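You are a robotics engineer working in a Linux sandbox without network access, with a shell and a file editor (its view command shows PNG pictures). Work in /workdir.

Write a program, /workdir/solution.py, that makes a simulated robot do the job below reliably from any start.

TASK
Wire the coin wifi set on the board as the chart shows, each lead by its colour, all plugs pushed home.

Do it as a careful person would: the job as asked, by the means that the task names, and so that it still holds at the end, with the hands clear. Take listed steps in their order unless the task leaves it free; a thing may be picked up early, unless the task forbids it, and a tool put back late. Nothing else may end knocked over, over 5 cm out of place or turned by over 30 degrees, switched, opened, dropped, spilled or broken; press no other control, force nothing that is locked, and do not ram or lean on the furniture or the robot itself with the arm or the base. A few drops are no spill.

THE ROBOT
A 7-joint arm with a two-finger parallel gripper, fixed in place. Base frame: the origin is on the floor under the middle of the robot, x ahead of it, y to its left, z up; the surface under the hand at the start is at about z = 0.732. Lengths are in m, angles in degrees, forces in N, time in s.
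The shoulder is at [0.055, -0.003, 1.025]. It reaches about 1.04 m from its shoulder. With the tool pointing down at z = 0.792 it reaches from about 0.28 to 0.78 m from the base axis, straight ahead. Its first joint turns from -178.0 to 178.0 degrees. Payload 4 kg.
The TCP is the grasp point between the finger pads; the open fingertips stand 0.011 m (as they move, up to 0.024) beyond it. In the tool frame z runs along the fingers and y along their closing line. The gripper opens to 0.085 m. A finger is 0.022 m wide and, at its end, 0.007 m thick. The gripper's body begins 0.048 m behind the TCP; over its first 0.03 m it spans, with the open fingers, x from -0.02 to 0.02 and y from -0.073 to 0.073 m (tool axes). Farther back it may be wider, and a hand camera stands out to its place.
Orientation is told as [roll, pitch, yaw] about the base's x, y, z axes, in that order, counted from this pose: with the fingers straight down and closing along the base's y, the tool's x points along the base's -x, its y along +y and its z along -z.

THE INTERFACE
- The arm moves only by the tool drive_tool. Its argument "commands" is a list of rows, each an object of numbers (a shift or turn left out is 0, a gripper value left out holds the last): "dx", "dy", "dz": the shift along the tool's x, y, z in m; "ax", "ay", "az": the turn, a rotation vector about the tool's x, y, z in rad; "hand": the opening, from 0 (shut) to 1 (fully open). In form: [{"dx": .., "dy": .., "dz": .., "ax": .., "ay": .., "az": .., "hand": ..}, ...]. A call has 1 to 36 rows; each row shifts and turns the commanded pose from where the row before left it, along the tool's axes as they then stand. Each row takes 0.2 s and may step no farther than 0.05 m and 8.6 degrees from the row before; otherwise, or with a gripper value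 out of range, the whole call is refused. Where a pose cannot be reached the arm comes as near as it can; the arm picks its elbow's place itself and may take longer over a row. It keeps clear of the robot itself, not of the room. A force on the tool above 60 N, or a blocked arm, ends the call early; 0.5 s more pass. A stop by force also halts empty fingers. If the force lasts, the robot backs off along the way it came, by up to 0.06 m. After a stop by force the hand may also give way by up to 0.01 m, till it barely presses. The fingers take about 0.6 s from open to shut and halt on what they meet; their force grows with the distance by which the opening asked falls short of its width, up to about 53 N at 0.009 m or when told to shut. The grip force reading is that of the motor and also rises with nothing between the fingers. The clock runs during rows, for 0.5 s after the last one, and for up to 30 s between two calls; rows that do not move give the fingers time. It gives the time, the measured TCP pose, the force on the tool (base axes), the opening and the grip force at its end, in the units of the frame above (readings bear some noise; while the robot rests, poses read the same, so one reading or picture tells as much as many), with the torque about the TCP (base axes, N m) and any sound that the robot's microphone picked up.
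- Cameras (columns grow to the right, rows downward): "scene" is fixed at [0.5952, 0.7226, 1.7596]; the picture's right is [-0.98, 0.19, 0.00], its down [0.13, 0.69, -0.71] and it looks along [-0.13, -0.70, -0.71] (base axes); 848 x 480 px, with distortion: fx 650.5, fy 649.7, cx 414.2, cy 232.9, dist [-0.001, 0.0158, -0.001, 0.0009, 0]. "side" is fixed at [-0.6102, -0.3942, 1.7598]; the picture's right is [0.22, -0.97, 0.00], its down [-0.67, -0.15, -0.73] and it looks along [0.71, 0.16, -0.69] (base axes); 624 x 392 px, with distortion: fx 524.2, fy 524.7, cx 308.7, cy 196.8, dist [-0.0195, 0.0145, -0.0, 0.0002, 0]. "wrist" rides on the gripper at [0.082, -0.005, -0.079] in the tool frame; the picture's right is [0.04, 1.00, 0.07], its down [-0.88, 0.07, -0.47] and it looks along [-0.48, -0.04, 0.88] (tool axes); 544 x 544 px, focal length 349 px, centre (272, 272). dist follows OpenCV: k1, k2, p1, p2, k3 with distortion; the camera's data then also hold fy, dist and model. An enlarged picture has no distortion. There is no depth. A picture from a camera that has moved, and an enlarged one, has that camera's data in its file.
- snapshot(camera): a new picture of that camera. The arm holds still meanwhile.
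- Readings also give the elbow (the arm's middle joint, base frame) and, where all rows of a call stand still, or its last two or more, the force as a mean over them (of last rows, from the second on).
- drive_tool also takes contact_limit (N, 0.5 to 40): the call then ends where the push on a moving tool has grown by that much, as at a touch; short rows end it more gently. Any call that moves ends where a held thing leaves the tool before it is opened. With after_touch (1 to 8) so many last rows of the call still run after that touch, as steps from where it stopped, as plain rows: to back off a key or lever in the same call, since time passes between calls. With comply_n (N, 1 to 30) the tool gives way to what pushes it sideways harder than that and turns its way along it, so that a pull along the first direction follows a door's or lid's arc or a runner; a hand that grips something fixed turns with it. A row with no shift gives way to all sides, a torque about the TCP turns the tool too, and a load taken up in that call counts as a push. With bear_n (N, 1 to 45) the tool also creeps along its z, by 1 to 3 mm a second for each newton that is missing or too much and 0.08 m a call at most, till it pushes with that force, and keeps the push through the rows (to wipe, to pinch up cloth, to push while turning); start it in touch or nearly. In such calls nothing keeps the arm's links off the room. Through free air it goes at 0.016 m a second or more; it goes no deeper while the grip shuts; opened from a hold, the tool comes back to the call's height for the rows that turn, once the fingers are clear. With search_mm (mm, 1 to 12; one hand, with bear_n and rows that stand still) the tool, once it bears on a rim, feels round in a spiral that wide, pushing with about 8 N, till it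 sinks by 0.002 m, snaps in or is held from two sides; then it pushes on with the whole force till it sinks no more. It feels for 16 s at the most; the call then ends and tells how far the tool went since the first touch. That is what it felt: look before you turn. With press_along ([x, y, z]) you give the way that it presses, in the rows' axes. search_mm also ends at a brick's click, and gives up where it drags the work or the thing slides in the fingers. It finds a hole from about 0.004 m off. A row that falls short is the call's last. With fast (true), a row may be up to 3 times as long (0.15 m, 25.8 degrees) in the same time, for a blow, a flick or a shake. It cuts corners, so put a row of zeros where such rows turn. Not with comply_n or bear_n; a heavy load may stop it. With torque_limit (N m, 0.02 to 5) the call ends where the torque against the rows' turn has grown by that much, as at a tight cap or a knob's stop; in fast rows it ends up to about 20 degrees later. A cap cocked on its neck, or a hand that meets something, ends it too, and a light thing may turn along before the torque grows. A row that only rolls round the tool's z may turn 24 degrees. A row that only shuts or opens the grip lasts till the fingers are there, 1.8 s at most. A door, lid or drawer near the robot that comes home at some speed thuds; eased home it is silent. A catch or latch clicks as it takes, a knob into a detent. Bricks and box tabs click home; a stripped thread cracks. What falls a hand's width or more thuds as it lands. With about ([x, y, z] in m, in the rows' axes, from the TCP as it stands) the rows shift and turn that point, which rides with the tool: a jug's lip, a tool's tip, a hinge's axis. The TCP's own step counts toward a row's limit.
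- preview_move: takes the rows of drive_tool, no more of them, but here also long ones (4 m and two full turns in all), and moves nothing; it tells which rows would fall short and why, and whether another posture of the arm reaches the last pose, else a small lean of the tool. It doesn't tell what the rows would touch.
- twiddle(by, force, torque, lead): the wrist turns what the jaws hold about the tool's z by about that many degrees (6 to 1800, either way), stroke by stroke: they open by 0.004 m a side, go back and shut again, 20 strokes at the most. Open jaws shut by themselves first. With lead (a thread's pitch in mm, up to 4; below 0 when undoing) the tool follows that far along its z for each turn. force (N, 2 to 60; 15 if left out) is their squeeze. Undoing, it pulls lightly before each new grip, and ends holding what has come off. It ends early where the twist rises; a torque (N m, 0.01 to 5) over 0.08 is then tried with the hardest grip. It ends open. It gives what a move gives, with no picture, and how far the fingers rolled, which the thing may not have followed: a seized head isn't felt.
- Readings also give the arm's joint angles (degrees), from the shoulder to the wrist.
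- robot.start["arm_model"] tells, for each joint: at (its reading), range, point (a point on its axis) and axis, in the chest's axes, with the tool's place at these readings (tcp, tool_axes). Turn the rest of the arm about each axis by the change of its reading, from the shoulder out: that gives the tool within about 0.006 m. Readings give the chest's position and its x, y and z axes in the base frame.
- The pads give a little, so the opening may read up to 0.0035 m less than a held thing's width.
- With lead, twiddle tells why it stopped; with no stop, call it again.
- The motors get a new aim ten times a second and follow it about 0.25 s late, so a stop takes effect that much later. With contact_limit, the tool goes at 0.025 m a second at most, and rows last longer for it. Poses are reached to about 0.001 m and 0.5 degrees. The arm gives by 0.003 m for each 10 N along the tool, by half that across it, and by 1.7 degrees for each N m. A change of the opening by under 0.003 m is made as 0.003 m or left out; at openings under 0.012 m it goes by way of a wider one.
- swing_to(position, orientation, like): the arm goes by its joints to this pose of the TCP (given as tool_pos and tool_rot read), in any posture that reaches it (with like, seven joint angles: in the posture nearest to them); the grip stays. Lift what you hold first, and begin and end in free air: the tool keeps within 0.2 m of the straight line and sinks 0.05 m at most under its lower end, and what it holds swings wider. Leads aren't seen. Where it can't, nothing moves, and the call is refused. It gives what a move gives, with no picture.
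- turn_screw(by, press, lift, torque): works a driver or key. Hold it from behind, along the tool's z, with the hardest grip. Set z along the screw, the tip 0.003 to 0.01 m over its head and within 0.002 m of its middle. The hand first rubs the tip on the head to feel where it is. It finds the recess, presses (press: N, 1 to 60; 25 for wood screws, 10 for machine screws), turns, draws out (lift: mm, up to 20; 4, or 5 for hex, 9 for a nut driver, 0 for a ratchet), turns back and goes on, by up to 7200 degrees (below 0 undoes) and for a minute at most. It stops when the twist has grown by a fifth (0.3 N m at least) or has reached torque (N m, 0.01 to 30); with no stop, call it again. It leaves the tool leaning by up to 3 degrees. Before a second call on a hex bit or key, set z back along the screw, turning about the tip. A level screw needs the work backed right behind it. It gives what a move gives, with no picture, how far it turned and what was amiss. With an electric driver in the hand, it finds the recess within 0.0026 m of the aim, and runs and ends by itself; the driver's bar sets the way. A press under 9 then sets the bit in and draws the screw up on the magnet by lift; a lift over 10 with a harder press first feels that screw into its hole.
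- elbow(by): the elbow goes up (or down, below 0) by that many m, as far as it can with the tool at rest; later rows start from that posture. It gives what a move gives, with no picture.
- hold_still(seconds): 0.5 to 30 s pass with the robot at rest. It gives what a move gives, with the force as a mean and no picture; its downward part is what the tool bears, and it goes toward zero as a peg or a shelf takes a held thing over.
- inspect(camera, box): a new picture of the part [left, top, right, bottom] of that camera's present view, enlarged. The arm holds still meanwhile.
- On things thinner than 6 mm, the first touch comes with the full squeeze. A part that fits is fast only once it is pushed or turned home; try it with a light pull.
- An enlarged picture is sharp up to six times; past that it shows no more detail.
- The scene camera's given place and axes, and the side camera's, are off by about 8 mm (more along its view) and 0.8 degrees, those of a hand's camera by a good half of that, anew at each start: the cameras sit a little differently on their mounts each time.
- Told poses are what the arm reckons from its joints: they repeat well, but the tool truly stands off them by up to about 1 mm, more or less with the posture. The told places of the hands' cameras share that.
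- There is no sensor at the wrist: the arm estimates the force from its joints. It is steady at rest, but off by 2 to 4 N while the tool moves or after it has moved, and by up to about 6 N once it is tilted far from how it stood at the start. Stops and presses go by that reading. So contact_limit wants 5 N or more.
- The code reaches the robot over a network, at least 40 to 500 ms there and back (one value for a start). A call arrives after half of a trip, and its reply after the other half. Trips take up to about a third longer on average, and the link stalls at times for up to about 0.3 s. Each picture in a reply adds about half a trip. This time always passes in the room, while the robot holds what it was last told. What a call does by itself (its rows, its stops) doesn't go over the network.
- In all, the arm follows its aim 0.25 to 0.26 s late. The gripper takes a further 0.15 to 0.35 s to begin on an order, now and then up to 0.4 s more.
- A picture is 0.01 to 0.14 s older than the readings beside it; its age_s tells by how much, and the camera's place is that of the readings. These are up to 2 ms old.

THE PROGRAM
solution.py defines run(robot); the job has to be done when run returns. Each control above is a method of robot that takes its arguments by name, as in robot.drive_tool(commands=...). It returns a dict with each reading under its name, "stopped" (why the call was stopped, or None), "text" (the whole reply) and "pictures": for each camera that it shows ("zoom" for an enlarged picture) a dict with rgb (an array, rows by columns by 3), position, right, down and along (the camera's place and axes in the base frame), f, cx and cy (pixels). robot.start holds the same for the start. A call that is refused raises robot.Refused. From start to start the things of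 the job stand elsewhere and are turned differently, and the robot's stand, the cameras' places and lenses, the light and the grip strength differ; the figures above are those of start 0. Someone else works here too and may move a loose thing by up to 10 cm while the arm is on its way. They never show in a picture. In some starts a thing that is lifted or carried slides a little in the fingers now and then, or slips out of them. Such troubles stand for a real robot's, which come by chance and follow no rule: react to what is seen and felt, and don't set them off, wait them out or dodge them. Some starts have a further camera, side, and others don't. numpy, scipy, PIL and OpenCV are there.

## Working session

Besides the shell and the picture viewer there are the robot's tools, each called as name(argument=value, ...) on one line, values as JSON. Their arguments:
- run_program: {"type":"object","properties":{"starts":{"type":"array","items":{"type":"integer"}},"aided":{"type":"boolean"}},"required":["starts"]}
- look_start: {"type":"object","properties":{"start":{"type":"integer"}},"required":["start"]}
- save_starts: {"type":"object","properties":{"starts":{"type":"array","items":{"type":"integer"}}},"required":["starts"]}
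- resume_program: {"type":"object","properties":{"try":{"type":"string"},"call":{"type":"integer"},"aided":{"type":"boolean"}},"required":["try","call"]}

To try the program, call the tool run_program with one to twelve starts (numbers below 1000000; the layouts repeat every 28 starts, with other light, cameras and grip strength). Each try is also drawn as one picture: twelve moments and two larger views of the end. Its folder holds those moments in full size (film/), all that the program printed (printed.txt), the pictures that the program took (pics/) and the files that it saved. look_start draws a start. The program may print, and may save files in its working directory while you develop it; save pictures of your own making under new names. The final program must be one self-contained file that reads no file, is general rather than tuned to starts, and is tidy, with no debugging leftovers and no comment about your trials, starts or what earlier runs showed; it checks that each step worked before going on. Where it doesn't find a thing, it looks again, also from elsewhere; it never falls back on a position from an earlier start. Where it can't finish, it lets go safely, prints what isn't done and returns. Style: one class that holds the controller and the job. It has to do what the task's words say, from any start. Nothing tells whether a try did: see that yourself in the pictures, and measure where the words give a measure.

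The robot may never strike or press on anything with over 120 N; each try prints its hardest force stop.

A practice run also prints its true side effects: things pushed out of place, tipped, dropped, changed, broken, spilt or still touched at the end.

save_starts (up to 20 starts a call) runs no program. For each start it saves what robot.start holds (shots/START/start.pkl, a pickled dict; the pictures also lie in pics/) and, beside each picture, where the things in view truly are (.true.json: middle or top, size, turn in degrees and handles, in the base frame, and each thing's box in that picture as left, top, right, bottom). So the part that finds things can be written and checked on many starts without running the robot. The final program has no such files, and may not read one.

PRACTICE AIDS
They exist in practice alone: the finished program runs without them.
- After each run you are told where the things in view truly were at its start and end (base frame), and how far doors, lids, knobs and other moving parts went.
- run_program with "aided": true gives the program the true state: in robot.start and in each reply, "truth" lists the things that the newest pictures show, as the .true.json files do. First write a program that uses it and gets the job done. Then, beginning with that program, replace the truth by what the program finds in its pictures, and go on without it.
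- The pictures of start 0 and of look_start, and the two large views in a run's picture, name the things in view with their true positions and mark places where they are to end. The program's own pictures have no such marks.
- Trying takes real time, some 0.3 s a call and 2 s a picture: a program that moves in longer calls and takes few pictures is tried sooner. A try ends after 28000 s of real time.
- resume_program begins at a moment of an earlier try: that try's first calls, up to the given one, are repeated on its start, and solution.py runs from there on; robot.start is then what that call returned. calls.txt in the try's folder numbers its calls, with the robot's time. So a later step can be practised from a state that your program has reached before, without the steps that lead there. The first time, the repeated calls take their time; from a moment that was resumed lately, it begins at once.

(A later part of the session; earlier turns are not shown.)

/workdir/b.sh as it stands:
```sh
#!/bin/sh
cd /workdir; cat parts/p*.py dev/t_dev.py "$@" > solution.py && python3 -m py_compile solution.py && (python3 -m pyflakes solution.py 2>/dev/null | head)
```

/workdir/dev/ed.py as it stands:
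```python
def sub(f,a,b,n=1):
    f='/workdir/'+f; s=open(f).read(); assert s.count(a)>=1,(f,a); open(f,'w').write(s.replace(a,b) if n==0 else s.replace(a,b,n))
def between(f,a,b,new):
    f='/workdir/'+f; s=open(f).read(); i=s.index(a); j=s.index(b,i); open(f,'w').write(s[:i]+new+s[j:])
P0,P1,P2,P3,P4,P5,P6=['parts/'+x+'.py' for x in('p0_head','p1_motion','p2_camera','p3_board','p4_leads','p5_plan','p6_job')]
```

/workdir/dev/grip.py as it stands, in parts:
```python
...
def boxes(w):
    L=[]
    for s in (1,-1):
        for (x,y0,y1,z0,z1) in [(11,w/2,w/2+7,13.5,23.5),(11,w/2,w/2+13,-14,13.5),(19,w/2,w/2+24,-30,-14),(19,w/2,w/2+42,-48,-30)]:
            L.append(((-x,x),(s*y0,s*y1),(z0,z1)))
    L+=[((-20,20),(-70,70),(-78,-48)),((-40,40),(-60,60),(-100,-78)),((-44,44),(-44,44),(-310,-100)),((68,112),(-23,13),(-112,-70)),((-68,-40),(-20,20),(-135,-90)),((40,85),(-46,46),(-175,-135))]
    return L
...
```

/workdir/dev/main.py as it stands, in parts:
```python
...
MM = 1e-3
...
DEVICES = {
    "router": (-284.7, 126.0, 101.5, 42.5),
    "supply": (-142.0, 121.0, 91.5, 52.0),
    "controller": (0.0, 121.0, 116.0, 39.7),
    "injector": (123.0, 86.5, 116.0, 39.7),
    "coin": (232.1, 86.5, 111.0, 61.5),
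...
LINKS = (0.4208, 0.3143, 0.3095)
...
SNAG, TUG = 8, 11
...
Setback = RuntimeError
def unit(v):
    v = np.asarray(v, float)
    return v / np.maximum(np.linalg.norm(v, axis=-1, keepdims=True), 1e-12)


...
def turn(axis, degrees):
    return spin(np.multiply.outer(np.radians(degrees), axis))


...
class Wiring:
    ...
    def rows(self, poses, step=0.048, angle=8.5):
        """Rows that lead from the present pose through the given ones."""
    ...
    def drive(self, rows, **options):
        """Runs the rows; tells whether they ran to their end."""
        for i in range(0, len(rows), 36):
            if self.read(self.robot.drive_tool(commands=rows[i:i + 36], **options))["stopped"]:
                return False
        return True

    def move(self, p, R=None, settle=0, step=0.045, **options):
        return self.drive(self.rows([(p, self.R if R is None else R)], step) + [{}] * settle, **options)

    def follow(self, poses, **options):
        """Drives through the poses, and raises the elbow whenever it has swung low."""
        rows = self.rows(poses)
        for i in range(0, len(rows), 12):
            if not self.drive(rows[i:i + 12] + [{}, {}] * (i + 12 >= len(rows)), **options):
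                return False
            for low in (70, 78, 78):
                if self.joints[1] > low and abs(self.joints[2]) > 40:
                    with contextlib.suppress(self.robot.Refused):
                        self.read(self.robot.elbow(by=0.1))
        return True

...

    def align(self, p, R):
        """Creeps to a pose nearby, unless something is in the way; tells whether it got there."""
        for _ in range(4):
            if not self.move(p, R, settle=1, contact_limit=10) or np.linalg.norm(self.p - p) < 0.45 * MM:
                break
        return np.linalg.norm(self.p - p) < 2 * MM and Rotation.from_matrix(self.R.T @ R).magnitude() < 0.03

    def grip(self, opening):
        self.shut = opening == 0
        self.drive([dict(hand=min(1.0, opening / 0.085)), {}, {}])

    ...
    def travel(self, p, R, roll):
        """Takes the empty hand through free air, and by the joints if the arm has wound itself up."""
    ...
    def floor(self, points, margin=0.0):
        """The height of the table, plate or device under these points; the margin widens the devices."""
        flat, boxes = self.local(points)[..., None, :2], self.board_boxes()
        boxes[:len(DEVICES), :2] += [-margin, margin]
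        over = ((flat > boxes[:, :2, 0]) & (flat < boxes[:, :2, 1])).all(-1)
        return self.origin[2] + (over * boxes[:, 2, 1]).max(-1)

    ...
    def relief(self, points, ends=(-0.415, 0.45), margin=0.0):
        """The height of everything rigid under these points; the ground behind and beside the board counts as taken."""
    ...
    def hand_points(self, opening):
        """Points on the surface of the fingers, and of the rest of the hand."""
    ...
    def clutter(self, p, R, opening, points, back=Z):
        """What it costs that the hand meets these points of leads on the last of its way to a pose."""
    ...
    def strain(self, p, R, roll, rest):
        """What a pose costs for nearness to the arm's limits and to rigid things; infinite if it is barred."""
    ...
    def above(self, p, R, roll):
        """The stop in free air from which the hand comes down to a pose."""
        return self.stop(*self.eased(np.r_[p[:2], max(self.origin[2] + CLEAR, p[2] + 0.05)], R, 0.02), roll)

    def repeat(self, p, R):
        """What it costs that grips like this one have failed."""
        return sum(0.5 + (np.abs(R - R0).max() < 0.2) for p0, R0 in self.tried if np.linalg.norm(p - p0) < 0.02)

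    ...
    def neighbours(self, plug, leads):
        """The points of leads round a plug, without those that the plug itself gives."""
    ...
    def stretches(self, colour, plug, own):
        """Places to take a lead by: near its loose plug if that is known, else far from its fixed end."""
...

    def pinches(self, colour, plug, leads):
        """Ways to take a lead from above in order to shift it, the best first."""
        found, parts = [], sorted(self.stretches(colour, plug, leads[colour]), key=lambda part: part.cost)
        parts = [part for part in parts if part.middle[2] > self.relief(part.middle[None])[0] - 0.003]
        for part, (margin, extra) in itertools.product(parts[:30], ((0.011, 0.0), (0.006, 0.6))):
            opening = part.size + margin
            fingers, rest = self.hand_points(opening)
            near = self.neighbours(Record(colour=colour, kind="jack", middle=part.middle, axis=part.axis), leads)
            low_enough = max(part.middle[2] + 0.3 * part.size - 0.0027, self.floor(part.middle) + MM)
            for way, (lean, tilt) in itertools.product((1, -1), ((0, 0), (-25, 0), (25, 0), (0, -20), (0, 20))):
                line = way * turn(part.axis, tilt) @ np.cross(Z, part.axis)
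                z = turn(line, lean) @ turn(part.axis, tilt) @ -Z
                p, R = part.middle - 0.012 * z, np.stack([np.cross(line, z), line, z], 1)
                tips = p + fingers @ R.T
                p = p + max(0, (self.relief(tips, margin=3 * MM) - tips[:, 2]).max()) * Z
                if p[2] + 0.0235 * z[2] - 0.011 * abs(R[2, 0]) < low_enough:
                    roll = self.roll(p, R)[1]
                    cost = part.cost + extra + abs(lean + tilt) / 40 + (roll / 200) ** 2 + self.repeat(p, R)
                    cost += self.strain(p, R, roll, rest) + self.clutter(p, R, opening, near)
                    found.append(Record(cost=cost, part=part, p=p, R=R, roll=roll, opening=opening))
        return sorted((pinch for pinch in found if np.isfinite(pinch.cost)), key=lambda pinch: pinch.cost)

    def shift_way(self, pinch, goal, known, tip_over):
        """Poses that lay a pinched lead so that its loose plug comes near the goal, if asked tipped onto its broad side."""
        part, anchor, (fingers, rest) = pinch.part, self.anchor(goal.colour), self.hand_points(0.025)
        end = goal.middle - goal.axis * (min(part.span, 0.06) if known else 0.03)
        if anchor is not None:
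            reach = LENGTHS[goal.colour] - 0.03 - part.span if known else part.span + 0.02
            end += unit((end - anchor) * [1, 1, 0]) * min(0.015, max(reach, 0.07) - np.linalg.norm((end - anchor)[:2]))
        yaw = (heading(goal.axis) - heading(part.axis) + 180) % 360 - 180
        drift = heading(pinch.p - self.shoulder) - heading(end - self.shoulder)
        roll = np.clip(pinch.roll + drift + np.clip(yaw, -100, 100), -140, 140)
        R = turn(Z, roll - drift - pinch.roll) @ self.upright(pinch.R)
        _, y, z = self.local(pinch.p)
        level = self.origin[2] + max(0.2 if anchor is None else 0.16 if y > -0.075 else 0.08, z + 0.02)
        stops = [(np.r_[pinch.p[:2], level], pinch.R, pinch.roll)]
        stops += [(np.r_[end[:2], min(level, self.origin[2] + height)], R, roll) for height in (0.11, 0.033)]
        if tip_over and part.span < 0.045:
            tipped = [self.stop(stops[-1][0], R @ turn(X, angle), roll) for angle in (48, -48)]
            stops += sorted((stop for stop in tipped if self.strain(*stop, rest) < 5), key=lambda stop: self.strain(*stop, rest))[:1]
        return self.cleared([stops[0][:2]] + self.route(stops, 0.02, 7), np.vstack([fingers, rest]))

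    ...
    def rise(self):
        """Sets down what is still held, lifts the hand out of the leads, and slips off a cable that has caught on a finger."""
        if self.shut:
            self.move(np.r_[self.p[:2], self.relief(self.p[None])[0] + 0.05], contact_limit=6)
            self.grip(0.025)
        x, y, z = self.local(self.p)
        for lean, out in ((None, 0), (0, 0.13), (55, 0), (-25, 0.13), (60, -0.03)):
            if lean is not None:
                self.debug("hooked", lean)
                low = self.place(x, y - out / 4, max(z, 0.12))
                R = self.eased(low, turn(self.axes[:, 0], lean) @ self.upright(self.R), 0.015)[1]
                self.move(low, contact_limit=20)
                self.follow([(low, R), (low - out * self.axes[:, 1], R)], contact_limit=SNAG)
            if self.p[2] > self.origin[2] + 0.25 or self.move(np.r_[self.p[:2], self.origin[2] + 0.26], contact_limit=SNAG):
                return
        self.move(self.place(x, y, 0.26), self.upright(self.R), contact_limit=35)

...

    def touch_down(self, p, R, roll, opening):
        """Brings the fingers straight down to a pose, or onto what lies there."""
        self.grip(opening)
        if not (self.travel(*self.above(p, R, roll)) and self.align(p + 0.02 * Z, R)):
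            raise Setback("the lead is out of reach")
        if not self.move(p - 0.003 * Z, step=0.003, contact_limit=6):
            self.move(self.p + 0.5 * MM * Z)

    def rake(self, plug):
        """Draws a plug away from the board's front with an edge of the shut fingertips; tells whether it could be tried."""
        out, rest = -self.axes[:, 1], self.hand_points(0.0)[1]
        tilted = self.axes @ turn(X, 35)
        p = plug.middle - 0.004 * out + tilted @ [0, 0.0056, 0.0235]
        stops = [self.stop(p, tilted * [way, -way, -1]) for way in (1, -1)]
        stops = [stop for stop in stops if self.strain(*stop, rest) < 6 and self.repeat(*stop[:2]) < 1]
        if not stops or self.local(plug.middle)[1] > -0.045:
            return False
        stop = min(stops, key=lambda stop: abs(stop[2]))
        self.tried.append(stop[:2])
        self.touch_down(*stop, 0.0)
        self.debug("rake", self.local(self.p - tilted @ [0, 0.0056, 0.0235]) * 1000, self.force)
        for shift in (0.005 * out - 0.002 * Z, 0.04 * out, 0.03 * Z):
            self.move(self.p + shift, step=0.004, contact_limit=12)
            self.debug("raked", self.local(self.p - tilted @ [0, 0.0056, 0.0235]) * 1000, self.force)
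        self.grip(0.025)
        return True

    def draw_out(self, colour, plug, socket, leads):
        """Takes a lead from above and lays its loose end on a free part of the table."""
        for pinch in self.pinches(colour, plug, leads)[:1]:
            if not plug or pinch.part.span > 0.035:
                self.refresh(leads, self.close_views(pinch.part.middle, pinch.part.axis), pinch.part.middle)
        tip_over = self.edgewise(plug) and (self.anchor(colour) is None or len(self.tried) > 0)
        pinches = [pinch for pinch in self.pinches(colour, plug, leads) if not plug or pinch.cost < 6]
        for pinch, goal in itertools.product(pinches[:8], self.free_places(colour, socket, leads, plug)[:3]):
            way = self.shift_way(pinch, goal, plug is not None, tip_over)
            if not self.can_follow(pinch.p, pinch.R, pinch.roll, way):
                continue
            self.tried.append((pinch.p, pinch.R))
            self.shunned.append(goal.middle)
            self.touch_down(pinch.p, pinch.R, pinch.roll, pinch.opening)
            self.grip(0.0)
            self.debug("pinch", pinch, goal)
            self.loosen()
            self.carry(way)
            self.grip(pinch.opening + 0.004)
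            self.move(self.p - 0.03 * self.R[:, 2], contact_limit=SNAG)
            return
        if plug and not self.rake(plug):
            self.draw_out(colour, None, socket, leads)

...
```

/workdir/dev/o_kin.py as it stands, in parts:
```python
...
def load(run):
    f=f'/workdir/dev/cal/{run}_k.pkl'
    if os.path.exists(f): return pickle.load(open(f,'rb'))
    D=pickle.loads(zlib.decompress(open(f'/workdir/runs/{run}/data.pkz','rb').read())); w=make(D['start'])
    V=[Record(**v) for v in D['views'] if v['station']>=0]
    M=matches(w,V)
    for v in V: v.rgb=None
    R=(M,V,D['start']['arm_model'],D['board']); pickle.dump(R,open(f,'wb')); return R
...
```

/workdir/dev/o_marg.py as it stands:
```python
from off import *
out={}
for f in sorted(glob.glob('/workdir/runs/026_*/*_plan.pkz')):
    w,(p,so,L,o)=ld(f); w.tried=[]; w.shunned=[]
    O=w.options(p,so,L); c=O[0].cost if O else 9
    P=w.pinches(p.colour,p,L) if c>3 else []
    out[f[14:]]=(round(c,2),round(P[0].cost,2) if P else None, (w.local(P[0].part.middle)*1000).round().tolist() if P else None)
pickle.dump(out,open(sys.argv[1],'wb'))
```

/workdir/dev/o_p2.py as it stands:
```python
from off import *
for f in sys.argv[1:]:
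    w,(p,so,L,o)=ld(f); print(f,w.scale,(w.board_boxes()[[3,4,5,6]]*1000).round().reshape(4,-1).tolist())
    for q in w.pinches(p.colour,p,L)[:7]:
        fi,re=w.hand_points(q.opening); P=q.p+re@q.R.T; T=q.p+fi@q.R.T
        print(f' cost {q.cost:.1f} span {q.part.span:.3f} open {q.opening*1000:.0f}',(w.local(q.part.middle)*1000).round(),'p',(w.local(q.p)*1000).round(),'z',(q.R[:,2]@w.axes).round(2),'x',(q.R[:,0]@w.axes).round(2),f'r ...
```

```bash
cd /workdir/dev && (time python3 o_marg.py /tmp/m_v10.pkl) 2>&1 | tail -4 && cat > e11.py <<'EOF'
from ed import *
between(P1,"        rows = self.rows(poses)\n        for i in range(0, len(rows), 12)","                return False\n            for low",
"""        for i in range(0, len(poses), 12):
            if not self.drive(self.rows(poses[i:i + 12]) + [{}, {}] * (i + 12 >= len(poses)), **options):
""")
sub(P1,"    def align(self, p, R):",'''    def climb(self, level):
        """Poses that take the hand up to a level, straight as far as the wrist stays within reach."""
        poses = []
        for p in np.linspace(self.p, np.r_[self.p[:2], level], 7)[1:]:
            wrist = p - LINKS[2] * self.R[:, 2] - self.shoulder
            out, limits = np.linalg.norm(wrist[:2]), np.sqrt(np.maximum(np.square([0.255, 0.725]) - wrist[2] ** 2, 0))
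            poses.append((p + unit(wrist * [1, 1, 0]) * (np.clip(out, *limits) - out), self.R))
        return poses

    def align(self, p, R):''')
sub(P6,"self.move(np.r_[self.p[:2], self.origin[2] + 0.26], contact_limit=SNAG)","self.follow(self.climb(self.origin[2] + 0.26), contact_limit=SNAG)")
sub(P4,'''the margin widens the devices."""''','''the margin widens the devices, and the plate less."""''')
sub(P4,"        boxes[:len(DEVICES), :2] += [-margin, margin]\n","        boxes[:-1, :2] += [-margin, margin]\n        boxes[-1, :2] += [-margin / 3, margin / 3]\n")
between(P5,"    def pinches(self","    def shift_way",'''    def pinches_at(self, part, near):
        """Ways to take one part of a lead from above, with these points of leads round it."""
        low_enough = max(part.middle[2] + 0.3 * part.size - 0.0027, self.floor(part.middle) + MM)
        for margin, offset, extra in ((11, 0, 0.0), (6, 0, 0.6), (6, 2, 1.0), (6, -2, 1.0)):
            opening = part.size + margin * MM
            fingers, rest = self.hand_points(opening)
            for way, (lean, tilt) in itertools.product((1, -1), ((0, 0), (-25, 0), (25, 0), (0, -10), (0, 10), (0, -20), (0, 20))):
                line = way * turn(part.axis, tilt) @ np.cross(Z, part.axis)
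                z = turn(line, lean) @ turn(part.axis, tilt) @ -Z
                p, R = part.middle - 0.012 * z + offset * MM * line, np.stack([np.cross(line, z), line, z], 1)
                tips, back = p + fingers @ R.T, turn(part.axis, tilt) @ Z
                p = p + max(0, (self.relief(tips, margin=3 * MM) - tips[:, 2]).max()) * back / back[2]
                if p[2] + 0.0235 * z[2] - 0.011 * abs(R[2, 0]) < low_enough:
                    roll = self.roll(p, R)[1]
                    cost = part.cost + extra + abs(lean + tilt) / 40 + (roll / 200) ** 2 + self.repeat(p, R)
                    cost += self.strain(p, R, roll, rest) + self.clutter(p, R, opening, near, back)
                    yield Record(cost=cost, part=part, p=p, R=R, roll=roll, opening=opening, back=back)

    def pinches(self, colour, plug, leads):
        """Ways to take a lead from above in order to shift it, the best first."""
        found = []
        for part in sorted(self.stretches(colour, plug, leads[colour]), key=lambda part: part.cost)[:90]:
            if sum(pinch.cost < part.cost for pinch in found) < 8 and part.middle[2] > self.relief(part.middle[None])[0] - 0.003:
                near = self.neighbours(Record(colour=colour, kind="jack", middle=part.middle, axis=part.axis), leads)
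                found += [pinch for pinch in self.pinches_at(part, near) if np.isfinite(pinch.cost)]
        return sorted(found, key=lambda pinch: pinch.cost)

''')
between(P6,"    def touch_down(self","    def rake(self",'''    def touch_down(self, p, R, roll, opening, back=Z):
        """Brings the fingers down to a pose, or onto what lies there."""
        self.grip(opening)
        if not (self.travel(*self.above(p + 0.02 * back, R, roll)) and self.align(p + 0.02 * back, R)):
            raise Setback("the lead is out of reach")
        if not self.move(p - 0.003 * back, step=0.003, contact_limit=6):
            self.move(self.p + 0.5 * MM * back)

''')
sub(P6,"self.touch_down(pinch.p, pinch.R, pinch.roll, pinch.opening)","self.touch_down(pinch.p, pinch.R, pinch.roll, pinch.opening, pinch.back)")
EOF
python3 e11.py && cd .. && ./b.sh && cd dev && (time python3 o_marg.py /tmp/m_v11.pkl) 2>&1 | tail -4 && python3 - <<'EOF'
import pickle
a=pickle.load(open('/tmp/m_v10.pkl','rb'));b=pickle.load(open('/tmp/m_v11.pkl','rb'))
for k in a:
    if a[k]!=b[k]: print(k,a[k],b[k])
EOF
time python3 o_p2.py 028_start151/1002_plan.pkz
```

```text
real	1m25.439s
user	1m25.264s
sys	0m0.122s

real	1m25.823s
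user	1m25.785s
sys	0m0.102s
026_start137/0319_plan.pkz (np.float64(3.47), np.float64(1.92), [-173.0, -37.0, 61.0]) (np.float64(3.47), np.float64(1.98), [-174.0, -35.0, 62.0])
026_start142/0965_plan.pkz (9, np.float64(0.96), [-168.0, -111.0, 8.0]) (9, np.float64(0.95), [-190.0, -99.0, 12.0])
026_start145/0963_plan.pkz (np.float64(0.64), None, None) (np.float64(0.94), None, None)
026_start146/0306_plan.pkz (np.float64(3.21), np.float64(2.58), [-179.0, -14.0, 76.0]) (np.float64(3.21), np.float64(2.58), [-160.0, -44.0, 57.0])
026_start146/1259_plan.pkz (9, np.float64(2.18), [279.0, -91.0, 6.0]) (9, np.float64(1.64), [305.0, -89.0, 6.0])
026_start146/1376_plan.pkz (9, np.float64(1.54), [274.0, -125.0, 14.0]) (9, np.float64(1.33), [274.0, -125.0, 14.0])
026_start146/1557_plan.pkz (9, np.float64(0.45), [-223.0, -92.0, 8.0]) (9, np.float64(0.34), [-223.0, -92.0, 8.0])
026_start146/1668_plan.pkz (9, None, None) (9, np.float64(6.54), [125.0, -57.0, 49.0])
026_start146/1712_plan.pkz (9, np.float64(4.34), [180.0, -77.0, 20.0]) (9, np.float64(1.64), [305.0, -88.0, 5.0])
026_start146/1751_plan.pkz (9, np.float64(4.36), [180.0, -77.0, 20.0]) (9, np.float64(1.64), [305.0, -88.0, 6.0])
026_start148/1011_plan.pkz (9, np.float64(0.82), [-113.0, -98.0, 6.0]) (9, np.float64(0.47), [-107.0, -99.0, 5.0])
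026_start149/0932_plan.pkz (9, np.float64(0.64), [-158.0, -130.0, 7.0]) (9, np.float64(0.47), [-158.0, -130.0, 7.0])
026_start150/0238_plan.pkz (9, None, None) (9, np.float64(4.79), [-125.0, -86.0, 4.0])
026_start150/0247_plan.pkz (9, None, None) (9, np.float64(8.81), [-125.0, -86.0, 4.0])
026_start150/0906_plan.pkz (9, np.float64(0.9), [374.0, -98.0, 4.0]) (9, np.float64(0.77), [385.0, -95.0, 6.0])
026_start150/0924_plan.pkz (9, np.float64(1.19), [129.0, -95.0, 2.0]) (9, np.float64(0.82), [105.0, -92.0, 5.0])
028_start151/1002_plan.pkz 0.9999179161801226 [[80.0, 166.0, -58.0, 58.0, 0.0, 40.0], [189.0, 275.0, -55.0, 55.0, 0.0, 61.0], [300.0, 376.0, -60.0, 60.0, 0.0, 46.0], [-365.0, 395.0, -72.0, 72.0, 0.0, 14.0]]
 cost 1.8 span 0.026 open 11 [234. -88.   6.] p [234. -97.  26.] z [ 0.    0.34 -0.94] x [ 1. -0. -0.] roll -73 room 27 strain 0.0 ymax -73
 cost 2.0 span 0.026 open 11 [234. -88.   6.] p [234. -97.  26.] z [ 0.    0.34 -0.94] x [-1.  0.  0.] roll 107 room 27 strain 0.0 ymax -73
 cost 5.9 span 0.116 open 15 [144. -96.   3.] p [149. -95.  26.] z [-0.42 -0.05 -0.91] x [ 0.9   0.11 -0.42] roll -74 room 1 strain 2.3 ymax -43
 cost 5.9 span 0.116 open 15 [144. -96.   3.] p [149. -95.  26.] z [-0.42 -0.05 -0.91] x [ 0.9   0.11 -0.42] roll -74 room 1 strain 2.3 ymax -43
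 cost 6.0 span 0.116 open 15 [144. -96.   3.] p [149. -95.  26.] z [-0.42 -0.05 -0.91] x [-0.9  -0.11  0.42] roll 106 room 1 strain 2.3 ymax -43
 cost 6.0 span 0.116 open 15 [144. -96.   3.] p [149. -95.  26.] z [-0.42 -0.05 -0.91] x [-0.9  -0.11  0.42] roll 106 room 1 strain 2.3 ymax -43
 cost 6.5 span 0.116 open 10 [144. -96.   3.] p [149. -95.  26.] z [-0.42 -0.05 -0.91] x [ 0.9   0.11 -0.42] roll -74 room 1 strain 2.3 ymax -45
real	0m2.957s
user	0m3.113s
sys	0m0.044s
```

```bash
cd /workdir && mkdir -p old/v11 && cp parts/*.py old/v11/ && ./b.sh && wc -l solution.py
```

```text
1697 solution.py
```

run_program(starts=[151,146,166,167,168,169,170,171,172])

```text
start 151: the program ran to its end; ended at 1840 s after 1251 calls; force stops 0; side effects: none; picture: runs/036_start151/film.png
truly, at the start (base frame, m): blue lead middle [0.419, -0.46, 0.737]; blue plug middle [0.602, -0.325, 0.74], turned -53.0 degrees; blue plug middle [0.236, -0.593, 0.74], turned 126.0 degrees; red lead middle [0.551, -0.364, 0.737]; red plug middle [0.663, -0.294, 0.739], turned -58.0 degrees; red plug middle [0.44, -0.435, 0.739], turned 122.0 degrees; yellow lead middle [0.194, -0.532, 0.737]; yellow plug middle [0.332, -0.472, 0.74], turned -100.0 degrees; yellow plug middle [0.132, -0.672, 0.74], turned 139.0 degrees; orange lead middle [0.518, -0.245, 0.736]; orange plug middle [0.662, -0.141, 0.739], turned -36.0 degrees; orange plug middle [0.35, -0.317, 0.739], turned 116.0 degrees; white lead middle [0.132, -0.534, 0.736]; white plug middle [0.228, -0.444, 0.738], turned -56.0 degrees; white plug middle [0.044, -0.628, 0.738], turned 122.0 degrees; green lead middle [0.533, -0.211, 0.738]
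truly, at the end (base frame, m): blue lead middle [0.633, -0.406, 0.804]; blue plug middle [0.509, -0.462, 0.783], turned -145.0 degrees; blue plug middle [0.737, -0.31, 0.785], turned 36.0 degrees; red lead middle [0.683, -0.379, 0.808]; red plug middle [0.632, -0.39, 0.796], turned 166.0 degrees; red plug middle [0.684, -0.347, 0.787], turned 52.0 degrees; yellow lead middle [0.313, -0.652, 0.835]; yellow plug middle [0.358, -0.571, 0.783], turned 38.0 degrees; yellow plug middle [0.2, -0.682, 0.789], turned 35.0 degrees; orange lead middle [0.509, -0.539, 0.851]; orange plug middle [0.404, -0.597, 0.785], turned 114.0 degrees; orange plug middle [0.565, -0.438, 0.796], turned 23.0 degrees; white lead middle [0.585, -0.474, 0.847]; white plug middle [0.599, -0.414, 0.797], turned 37.0 degrees; white plug middle [0.528, -0.508, 0.786], turned 35.0 degrees; green lead middle [0.444, -0.518, 0.851]
seated 14

start 146: the program ran to its end; ended at 1804 s after 1196 calls; force stops 0; side effects: none; picture: runs/036_start146/film.png
truly, at the start (base frame, m): blue lead middle [0.375, -0.368, 0.733]; blue plug middle [0.549, -0.222, 0.736], turned -50.0 degrees; blue plug middle [0.2, -0.513, 0.736], turned 129.0 degrees; red lead middle [0.473, -0.108, 0.733]; red plug middle [0.593, -0.057, 0.736], turned -69.0 degrees; red plug middle [0.376, -0.189, 0.736], turned 146.0 degrees; yellow lead middle [0.25, -0.496, 0.733]; yellow plug middle [0.383, -0.381, 0.736], turned -45.0 degrees; yellow plug middle [0.106, -0.597, 0.736], turned 134.0 degrees; orange lead middle [0.495, -0.181, 0.733]; orange plug middle [0.659, -0.095, 0.736], turned -69.0 degrees; orange plug middle [0.318, -0.223, 0.736], turned 82.0 degrees; white lead middle [0.123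, -0.448, 0.733]; white plug middle [0.237, -0.417, 0.735], turned -98.0 degrees; white plug middle [0.094, -0.541, 0.734], turned -162.0 degrees; green lead middle [0.39, -0.093, 0.733]
truly, at the end (base frame, m): blue lead middle [0.639, -0.241, 0.836]; blue plug middle [0.709, -0.146, 0.782], turned 46.0 degrees; blue plug middle [0.508, -0.331, 0.78], turned 45.0 degrees; red lead middle [0.673, -0.221, 0.835]; red plug middle [0.618, -0.241, 0.794], turned 141.0 degrees; red plug middle [0.663, -0.191, 0.784], turned 54.0 degrees; yellow lead middle [0.332, -0.537, 0.858]; yellow plug middle [0.237, -0.597, 0.786], turned 46.0 degrees; yellow plug middle [0.376, -0.463, 0.78], turned 46.0 degrees; orange lead middle [0.523, -0.409, 0.851]; orange plug middle [0.559, -0.299, 0.793], turned 39.0 degrees; orange plug middle [0.426, -0.482, 0.782], turned 99.0 degrees; white lead middle [0.584, -0.332, 0.843]; white plug middle [0.589, -0.27, 0.794], turned 45.0 degrees; white plug middle [0.534, -0.374, 0.783], turned 46.0 degrees; green lead middle [0.46, -0.405, 0.827]
seated 14

start 166: the program ran to its end; ended at 1839 s after 1021 calls; force stops 0; side effects: none; picture: runs/036_start166/film.png
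truly, at the start (base frame, m): blue lead middle [0.484, -0.386, 0.733]; blue plug middle [0.644, -0.225, 0.737], turned -44.0 degrees; blue plug middle [0.313, -0.535, 0.737], turned 125.0 degrees; red lead middle [0.526, -0.289, 0.736]; red plug middle [0.608, -0.198, 0.736], turned -28.0 degrees; red plug middle [0.412, -0.321, 0.736], turned 74.0 degrees; yellow lead middle [0.329, -0.543, 0.736]; yellow plug middle [0.466, -0.441, 0.737], turned -58.0 degrees; yellow plug middle [0.215, -0.667, 0.737], turned 122.0 degrees; orange lead middle [0.454, -0.268, 0.733]; orange plug middle [0.551, -0.163, 0.736], turned -28.0 degrees; orange plug middle [0.34, -0.371, 0.736], turned 161.0 degrees; white lead middle [0.18, -0.584, 0.733]; white plug middle [0.277, -0.507, 0.735], turned -24.0 degrees; white plug middle [0.082, -0.663, 0.735], turned 133.0 degrees; green lead middle [0.48, -0.337, 0.735]
truly, at the end (base frame, m): blue lead middle [0.632, -0.386, 0.823]; blue plug middle [0.708, -0.289, 0.781], turned 45.0 degrees; blue plug middle [0.511, -0.479, 0.779], turned 47.0 degrees; red lead middle [0.67, -0.376, 0.832]; red plug middle [0.664, -0.335, 0.783], turned 16.0 degrees; red plug middle [0.619, -0.387, 0.793], turned 89.0 degrees; yellow lead middle [0.337, -0.687, 0.856]; yellow plug middle [0.246, -0.751, 0.785], turned 46.0 degrees; yellow plug middle [0.382, -0.613, 0.779], turned 46.0 degrees; orange lead middle [0.525, -0.549, 0.843]; orange plug middle [0.431, -0.631, 0.781], turned 31.0 degrees; orange plug middle [0.562, -0.446, 0.793], turned 76.0 degrees; white lead middle [0.579, -0.479, 0.849]; white plug middle [0.591, -0.416, 0.793], turned 46.0 degrees; white plug middle [0.537, -0.521, 0.783], turned 46.0 degrees; green lead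 middle [0.474, -0.552, 0.836]
seated 14

start 167: the program ran to its end; ended at 1834 s after 1080 calls; force stops 0; side effects: none; picture: runs/036_start167/film.png
truly, at the start (base frame, m): blue lead middle [0.527, -0.101, 0.74]; blue plug middle [0.547, 0.122, 0.742], turned -6.0 degrees; blue plug middle [0.499, -0.325, 0.742], turned 175.0 degrees; red lead middle [0.529, 0.157, 0.74]; red plug middle [0.586, 0.251, 0.742], turned -38.0 degrees; red plug middle [0.475, 0.053, 0.742], turned 149.0 degrees; yellow lead middle [0.46, -0.225, 0.74]; yellow plug middle [0.483, -0.05, 0.742], turned -8.0 degrees; yellow plug middle [0.437, -0.401, 0.743], turned 172.0 degrees; orange lead middle [0.471, 0.075, 0.739]; orange plug middle [0.49, 0.242, 0.742], turned 22.0 degrees; orange plug middle [0.421, -0.101, 0.742], turned 160.0 degrees; white lead middle [0.391, -0.337, 0.74]; white plug middle [0.363, -0.21, 0.741], turned 11.0 degrees; white plug middle [0.44, -0.449, 0.741], turned -148.0 degrees; green lead middle [0.42, 0.138, 0.739]
truly, at the end (base frame, m): blue lead middle [0.685, 0.09, 0.854]; blue plug middle [0.61, -0.035, 0.784], turned 82.0 degrees; blue plug middle [0.659, 0.234, 0.786], turned 81.0 degrees; red lead middle [0.669, 0.152, 0.845]; red plug middle [0.65, 0.174, 0.787], turned 68.0 degrees; red plug middle [0.644, 0.103, 0.797], turned 117.0 degrees; yellow lead middle [0.598, -0.309, 0.859]; yellow plug middle [0.584, -0.217, 0.784], turned 82.0 degrees; yellow plug middle [0.554, -0.409, 0.79], turned 82.0 degrees; orange lead middle [0.666, -0.082, 0.843]; orange plug middle [0.632, -0.203, 0.786], turned 138.0 degrees; orange plug middle [0.632, 0.025, 0.797], turned 114.0 degrees; white lead middle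 [0.676, 0.013, 0.843]; white plug middle [0.638, 0.065, 0.797], turned 82.0 degrees; white plug middle [0.654, -0.053, 0.787], turned 81.0 degrees; green lead middle [0.615, -0.117, 0.812]
seated 14

start 168: the program ran to its end; ended at 1777 s after 1046 calls; force stops 0; side effects: none; picture: runs/036_start168/film.png
truly, at the start (base frame, m): blue lead middle [0.395, -0.276, 0.735]; blue plug middle [0.522, -0.09, 0.738], turned -28.0 degrees; blue plug middle [0.254, -0.453, 0.738], turned 145.0 degrees; red lead middle [0.546, -0.087, 0.735]; red plug middle [0.635, 0.011, 0.738], turned -42.0 degrees; red plug middle [0.458, -0.184, 0.738], turned 138.0 degrees; yellow lead middle [0.317, -0.443, 0.736]; yellow plug middle [0.33, -0.277, 0.739], turned 22.0 degrees; yellow plug middle [0.254, -0.607, 0.738], turned 159.0 degrees; orange lead middle [0.439, -0.083, 0.735]; orange plug middle [0.565, 0.05, 0.738], turned -50.0 degrees; orange plug middle [0.366, -0.244, 0.738], turned 174.0 degrees; white lead middle [0.173, -0.358, 0.735]; white plug middle [0.283, -0.296, 0.737], turned -86.0 degrees; white plug middle [0.102, -0.462, 0.736], turned 154.0 degrees; green lead middle [0.428, 0.011, 0.735]
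truly, at the end (base frame, m): blue lead middle [0.66, -0.17, 0.838]; blue plug middle [0.535, -0.251, 0.781], turned 58.0 degrees; blue plug middle [0.69, -0.026, 0.783], turned 56.0 degrees; red lead middle [0.672, -0.113, 0.84]; red plug middle [0.623, -0.139, 0.795], turned 80.0 degrees; red plug middle [0.656, -0.08, 0.785], turned 64.0 degrees; yellow lead middle [0.408, -0.496, 0.861]; yellow plug middle [0.435, -0.407, 0.781], turned 58.0 degrees; yellow plug middle [0.329, -0.57, 0.787], turned 57.0 degrees; orange lead middle [0.572, -0.315, 0.835]; orange plug middle [0.487, -0.415, 0.783], turned 157.0 degrees; orange plug middle [0.578, -0.208, 0.795], turned 80.0 degrees; white lead middle [0.614, -0.235, 0.835]; white plug middle [0.601, -0.173, 0.795], turned 58.0 degrees; white plug middle [0.569, -0.287, 0.785], turned 58.0 degrees; green lead middle [0.514, -0.326, 0.823]
seated 14

start 169: the program ran to its end; ended at 3375 s after 1819 calls; force stops 0; side effects: wifi white lead b is still touched; wifi blue lead is still touched; wifi orange lead is still touched; wifi white lead is still touched; picture: runs/036_start169/film.png
truly, at the start (base frame, m): blue lead middle [0.419, -0.285, 0.732]; blue plug middle [0.445, -0.097, 0.738], turned 33.0 degrees; blue plug middle [0.302, -0.468, 0.734], turned 153.0 degrees; red lead middle [0.495, -0.127, 0.734]; red plug middle [0.54, -0.008, 0.733], turned -35.0 degrees; red plug middle [0.516, -0.245, 0.745], turned -151.0 degrees; yellow lead middle [0.272, -0.558, 0.731]; yellow plug middle [0.366, -0.41, 0.734], turned -19.0 degrees; yellow plug middle [0.203, -0.718, 0.734], turned 164.0 degrees; orange lead middle [0.449, -0.159, 0.731]; orange plug middle [0.579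, -0.027, 0.733], turned -43.0 degrees; orange plug middle [0.316, -0.287, 0.733], turned 137.0 degrees; white lead middle [0.188, -0.546, 0.731]; white plug middle [0.28, -0.459, 0.732], turned -58.0 degrees; white plug middle [0.165, -0.659, 0.732], turned -164.0 degrees; green lead middle [0.417, -0.159, 0.733]
truly, at the end (base frame, m): blue lead middle [0.545, -0.308, 0.784]; blue plug middle [0.476, -0.223, 0.742], turned 114.0 degrees; blue plug middle [0.501, -0.339, 0.776], turned 58.0 degrees; red lead middle [0.603, -0.216, 0.823]; red plug middle [0.625, -0.167, 0.779], turned 40.0 degrees; red plug middle [0.59, -0.227, 0.789], turned 55.0 degrees; yellow lead middle [0.377, -0.584, 0.848]; yellow plug middle [0.293, -0.654, 0.781], turned 58.0 degrees; yellow plug middle [0.4, -0.493, 0.776], turned 58.0 degrees; orange lead middle [0.54, -0.393, 0.82]; orange plug middle [0.451, -0.501, 0.777], turned 115.0 degrees; orange plug middle [0.547, -0.294, 0.789], turned 86.0 degrees; white lead middle [0.551, -0.323, 0.804]; white plug middle [0.568, -0.261, 0.789], turned -121.0 degrees; white plug middle [0.535, -0.372, 0.785], turned -120.0 degrees; green lead middle [0.478, -0.417, 0.807]
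ows[i:i + 36], **options))["stopped"]:
                 ~~~~~~~~~~~~~~~~~~~~~^^^^^^^^^^^^^^^^^^^^^^^^^^^^^^^^^^^^
  File "solution.py", line 1601, in f
    if time.time()-s.t0>WALL: raise KeyboardInterrupt('wall')
                              ^^^^^^^^^^^^^^^^^^^^^^^^^^^^^^^
KeyboardInterrupt: wall

seated 12

start 170: the program ran to its end; ended at 1537 s after 1062 calls; force stops 0; side effects: none; picture: runs/036_start170/film.png
truly, at the start (base frame, m): blue lead middle [0.554, -0.256, 0.731]; blue plug middle [0.667, -0.063, 0.735], turned -30.0 degrees; blue plug middle [0.422, -0.438, 0.735], turned 144.0 degrees; red lead middle [0.638, -0.208, 0.732]; red plug middle [0.674, -0.092, 0.734], turned -15.0 degrees; red plug middle [0.564, -0.312, 0.734], turned 138.0 degrees; yellow lead middle [0.41, -0.454, 0.733]; yellow plug middle [0.539, -0.343, 0.735], turned -72.0 degrees; yellow plug middle [0.331, -0.609, 0.735], turned 158.0 degrees; orange lead middle [0.527, -0.17, 0.731]; orange plug middle [0.635, -0.021, 0.734], turned -37.0 degrees; orange plug middle [0.406, -0.31, 0.734], turned 144.0 degrees; white lead middle [0.293, -0.527, 0.731]; white plug middle [0.335, -0.403, 0.733], turned -23.0 degrees; white plug middle [0.251, -0.646, 0.733], turned 136.0 degrees; green lead middle [0.57, -0.11, 0.735]
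truly, at the end (base frame, m): blue lead middle [0.741, -0.245, 0.87]; blue plug middle [0.805, -0.128, 0.778], turned 51.0 degrees; blue plug middle [0.628, -0.337, 0.776], turned 52.0 degrees; red lead middle [0.775, -0.217, 0.837]; red plug middle [0.767, -0.176, 0.78], turned 57.0 degrees; red plug middle [0.726, -0.234, 0.789], turned 50.0 degrees; yellow lead middle [0.485, -0.565, 0.848]; yellow plug middle [0.515, -0.481, 0.776], turned 52.0 degrees; yellow plug middle [0.393, -0.632, 0.782], turned 51.0 degrees; orange lead middle [0.658, -0.402, 0.839]; orange plug middle [0.564, -0.493, 0.778], turned 110.0 degrees; orange plug middle [0.677, -0.296, 0.789], turned 74.0 degrees; white lead middle [0.706, -0.324, 0.837]; white plug middle [0.702, -0.264, 0.79], turned 53.0 degrees; white plug middle [0.657, -0.375, 0.78], turned 51.0 degrees; green lead middle [0.596, -0.416, 0.821]
seated 14

start 171: the program ran to its end; ended at 1802 s after 1304 calls; force stops 0; side effects: none; picture: runs/036_start171/film.png
truly, at the start (base frame, m): blue lead middle [0.333, -0.445, 0.732]; blue plug middle [0.445, -0.252, 0.735], turned -33.0 degrees; blue plug middle [0.17, -0.593, 0.735], turned 109.0 degrees; red lead middle [0.444, -0.361, 0.732]; red plug middle [0.541, -0.273, 0.735], turned -45.0 degrees; red plug middle [0.363, -0.464, 0.735], turned 147.0 degrees; yellow lead middle [0.286, -0.512, 0.734]; yellow plug middle [0.352, -0.356, 0.735], turned -17.0 degrees; yellow plug middle [0.169, -0.635, 0.736], turned 112.0 degrees; orange lead middle [0.41, -0.214, 0.734]; orange plug middle [0.552, -0.094, 0.735], turned -57.0 degrees; orange plug middle [0.279, -0.346, 0.735], turned 129.0 degrees; white lead middle [0.137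, -0.534, 0.732]; white plug middle [0.21, -0.428, 0.734], turned -39.0 degrees; white plug middle [0.089, -0.649, 0.733], turned 138.0 degrees; green lead middle [0.453, -0.166, 0.733]
truly, at the end (base frame, m): blue lead middle [0.61, -0.402, 0.845]; blue plug middle [0.468, -0.451, 0.779], turned 42.0 degrees; blue plug middle [0.678, -0.276, 0.781], turned 43.0 degrees; red lead middle [0.625, -0.357, 0.852]; red plug middle [0.631, -0.319, 0.782], turned 42.0 degrees; red plug middle [0.583, -0.366, 0.792], turned 3.0 degrees; yellow lead middle [0.285, -0.648, 0.854]; yellow plug middle [0.33, -0.576, 0.779], turned 42.0 degrees; yellow plug middle [0.185, -0.703, 0.785], turned 43.0 degrees; orange lead middle [0.47, -0.512, 0.797]; orange plug middle [0.379, -0.597, 0.78], turned 131.0 degrees; orange plug middle [0.522, -0.422, 0.792], turned 72.0 degrees; white lead middle [0.546, -0.457, 0.84]; white plug middle [0.553, -0.394, 0.793], turned 44.0 degrees; white plug middle [0.492, -0.495, 0.782], turned 41.0 degrees; green lead middle [0.423, -0.525, 0.839]
seated 14

start 172: the program ran to its end; ended at 1756 s after 1032 calls; force stops 0; side effects: none; picture: runs/036_start172/film.png
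truly, at the start (base frame, m): blue lead middle [0.31, -0.528, 0.731]; blue plug middle [0.481, -0.41, 0.734], turned -16.0 degrees; blue plug middle [0.149, -0.669, 0.734], turned 142.0 degrees; red lead middle [0.451, -0.32, 0.733]; red plug middle [0.576, -0.285, 0.734], turned -78.0 degrees; red plug middle [0.336, -0.372, 0.733], turned 109.0 degrees; yellow lead middle [0.237, -0.546, 0.732]; yellow plug middle [0.405, -0.499, 0.734], turned -73.0 degrees; yellow plug middle [0.087, -0.633, 0.734], turned 125.0 degrees; orange lead middle [0.443, -0.353, 0.731]; orange plug middle [0.581, -0.23, 0.733], turned -48.0 degrees; orange plug middle [0.305, -0.476, 0.733], turned 132.0 degrees; white lead middle [0.121, -0.568, 0.731]; white plug middle [0.226, -0.495, 0.732], turned -48.0 degrees; white plug middle [0.009, -0.631, 0.732], turned 121.0 degrees; green lead middle [0.454, -0.287, 0.731]
truly, at the end (base frame, m): blue lead middle [0.574, -0.503, 0.858]; blue plug middle [0.659, -0.387, 0.777], turned 39.0 degrees; blue plug middle [0.441, -0.553, 0.775], turned 39.0 degrees; red lead middle [0.617, -0.458, 0.83]; red plug middle [0.559, -0.474, 0.788], turned 125.0 degrees; red plug middle [0.613, -0.425, 0.779], turned 40.0 degrees; yellow lead middle [0.243, -0.745, 0.854]; yellow plug middle [0.3, -0.668, 0.775], turned 39.0 degrees; yellow plug middle [0.147, -0.79, 0.781], turned 40.0 degrees; orange lead middle [0.442, -0.624, 0.854]; orange plug middle [0.499, -0.523, 0.788], turned 11.0 degrees; orange plug middle [0.344, -0.691, 0.777], turned 73.0 degrees; white lead middle [0.51, -0.559, 0.842]; white plug middle [0.529, -0.498, 0.788], turned 40.0 degrees; white plug middle [0.461, -0.596, 0.778], turned 39.0 degrees; green lead middle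 [0.395, -0.62, 0.833]
seated 14
```

```bash
cd /workdir && ./sm 036
```

```text
146: WH WH RE RE OR OR GR gr:awk@580 GR PU pu:noin@775 PU YE YE BL bl:awk@1089 BL check 1196 t1804 END 14 wall 2506 cpu 112
151: WH WH RE RE OR OR GR tug@554 tug@555 gr:caught@560 GR PU PU4 YE YE bl:awk@976 BL bl:awk@1097 bl:awk@1146 BL check 1251 t1840 END 14 wall 2605 cpu 128
166: WH WH RE RE OR OR GR GR PU PU YE YE BL bl:awk@920 BL check 1021 t1838 END 14 wall 2316 cpu 96
167: WH WH RE RE OR OR GR gr:awk@546 GR PU PU YE YE BL bl:awk@976 BL check 1080 t1833 END 14 wall 2437 cpu 104
168: WH WH RE RE OR OR GR GR PU PU YE YE BL bl:awk@940 BL check 1046 t1776 END 14 wall 2309 cpu 97
169: WH WH4 RE RE OR OR GR GR3 PU PU YE YE BL tug@1038 tug@1039 bl:awk@1042 POP@1094 tug@1094 POP@1095 bl:awk@1098 check{'supply 5V', 'controller 5V'} wh:awk@1225 WH wh:awk@1339 wh:awk@1373 wh:awk@1407 wh:awk@1444 wh:awk@1480 wh:awk@1524 tug@1563 tug@1564 wh:caught@1569 wh:noin@1662 wh:awk@1705 1820 t3375 END 12 wall 4802 cpu 286
170: WH7 wh:awk@241 WH RE RE OR OR GR GR PU PU YE YE BL BL check 1062 t1537 END 14 wall 2065 cpu 73
171: WH WH RE RE OR or:noin@547 or:awk@599 OR GR gr:grip@769 gr:under@804 GR PU PU YE YE BL BL check 1304 t1802 END 14 wall 2559 cpu 86
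172: wh:grip@124 WH WH RE RE OR OR GR GR PU PU YE YE BL BL check 1032 t1755 END 14 wall 2251 cpu 72
```

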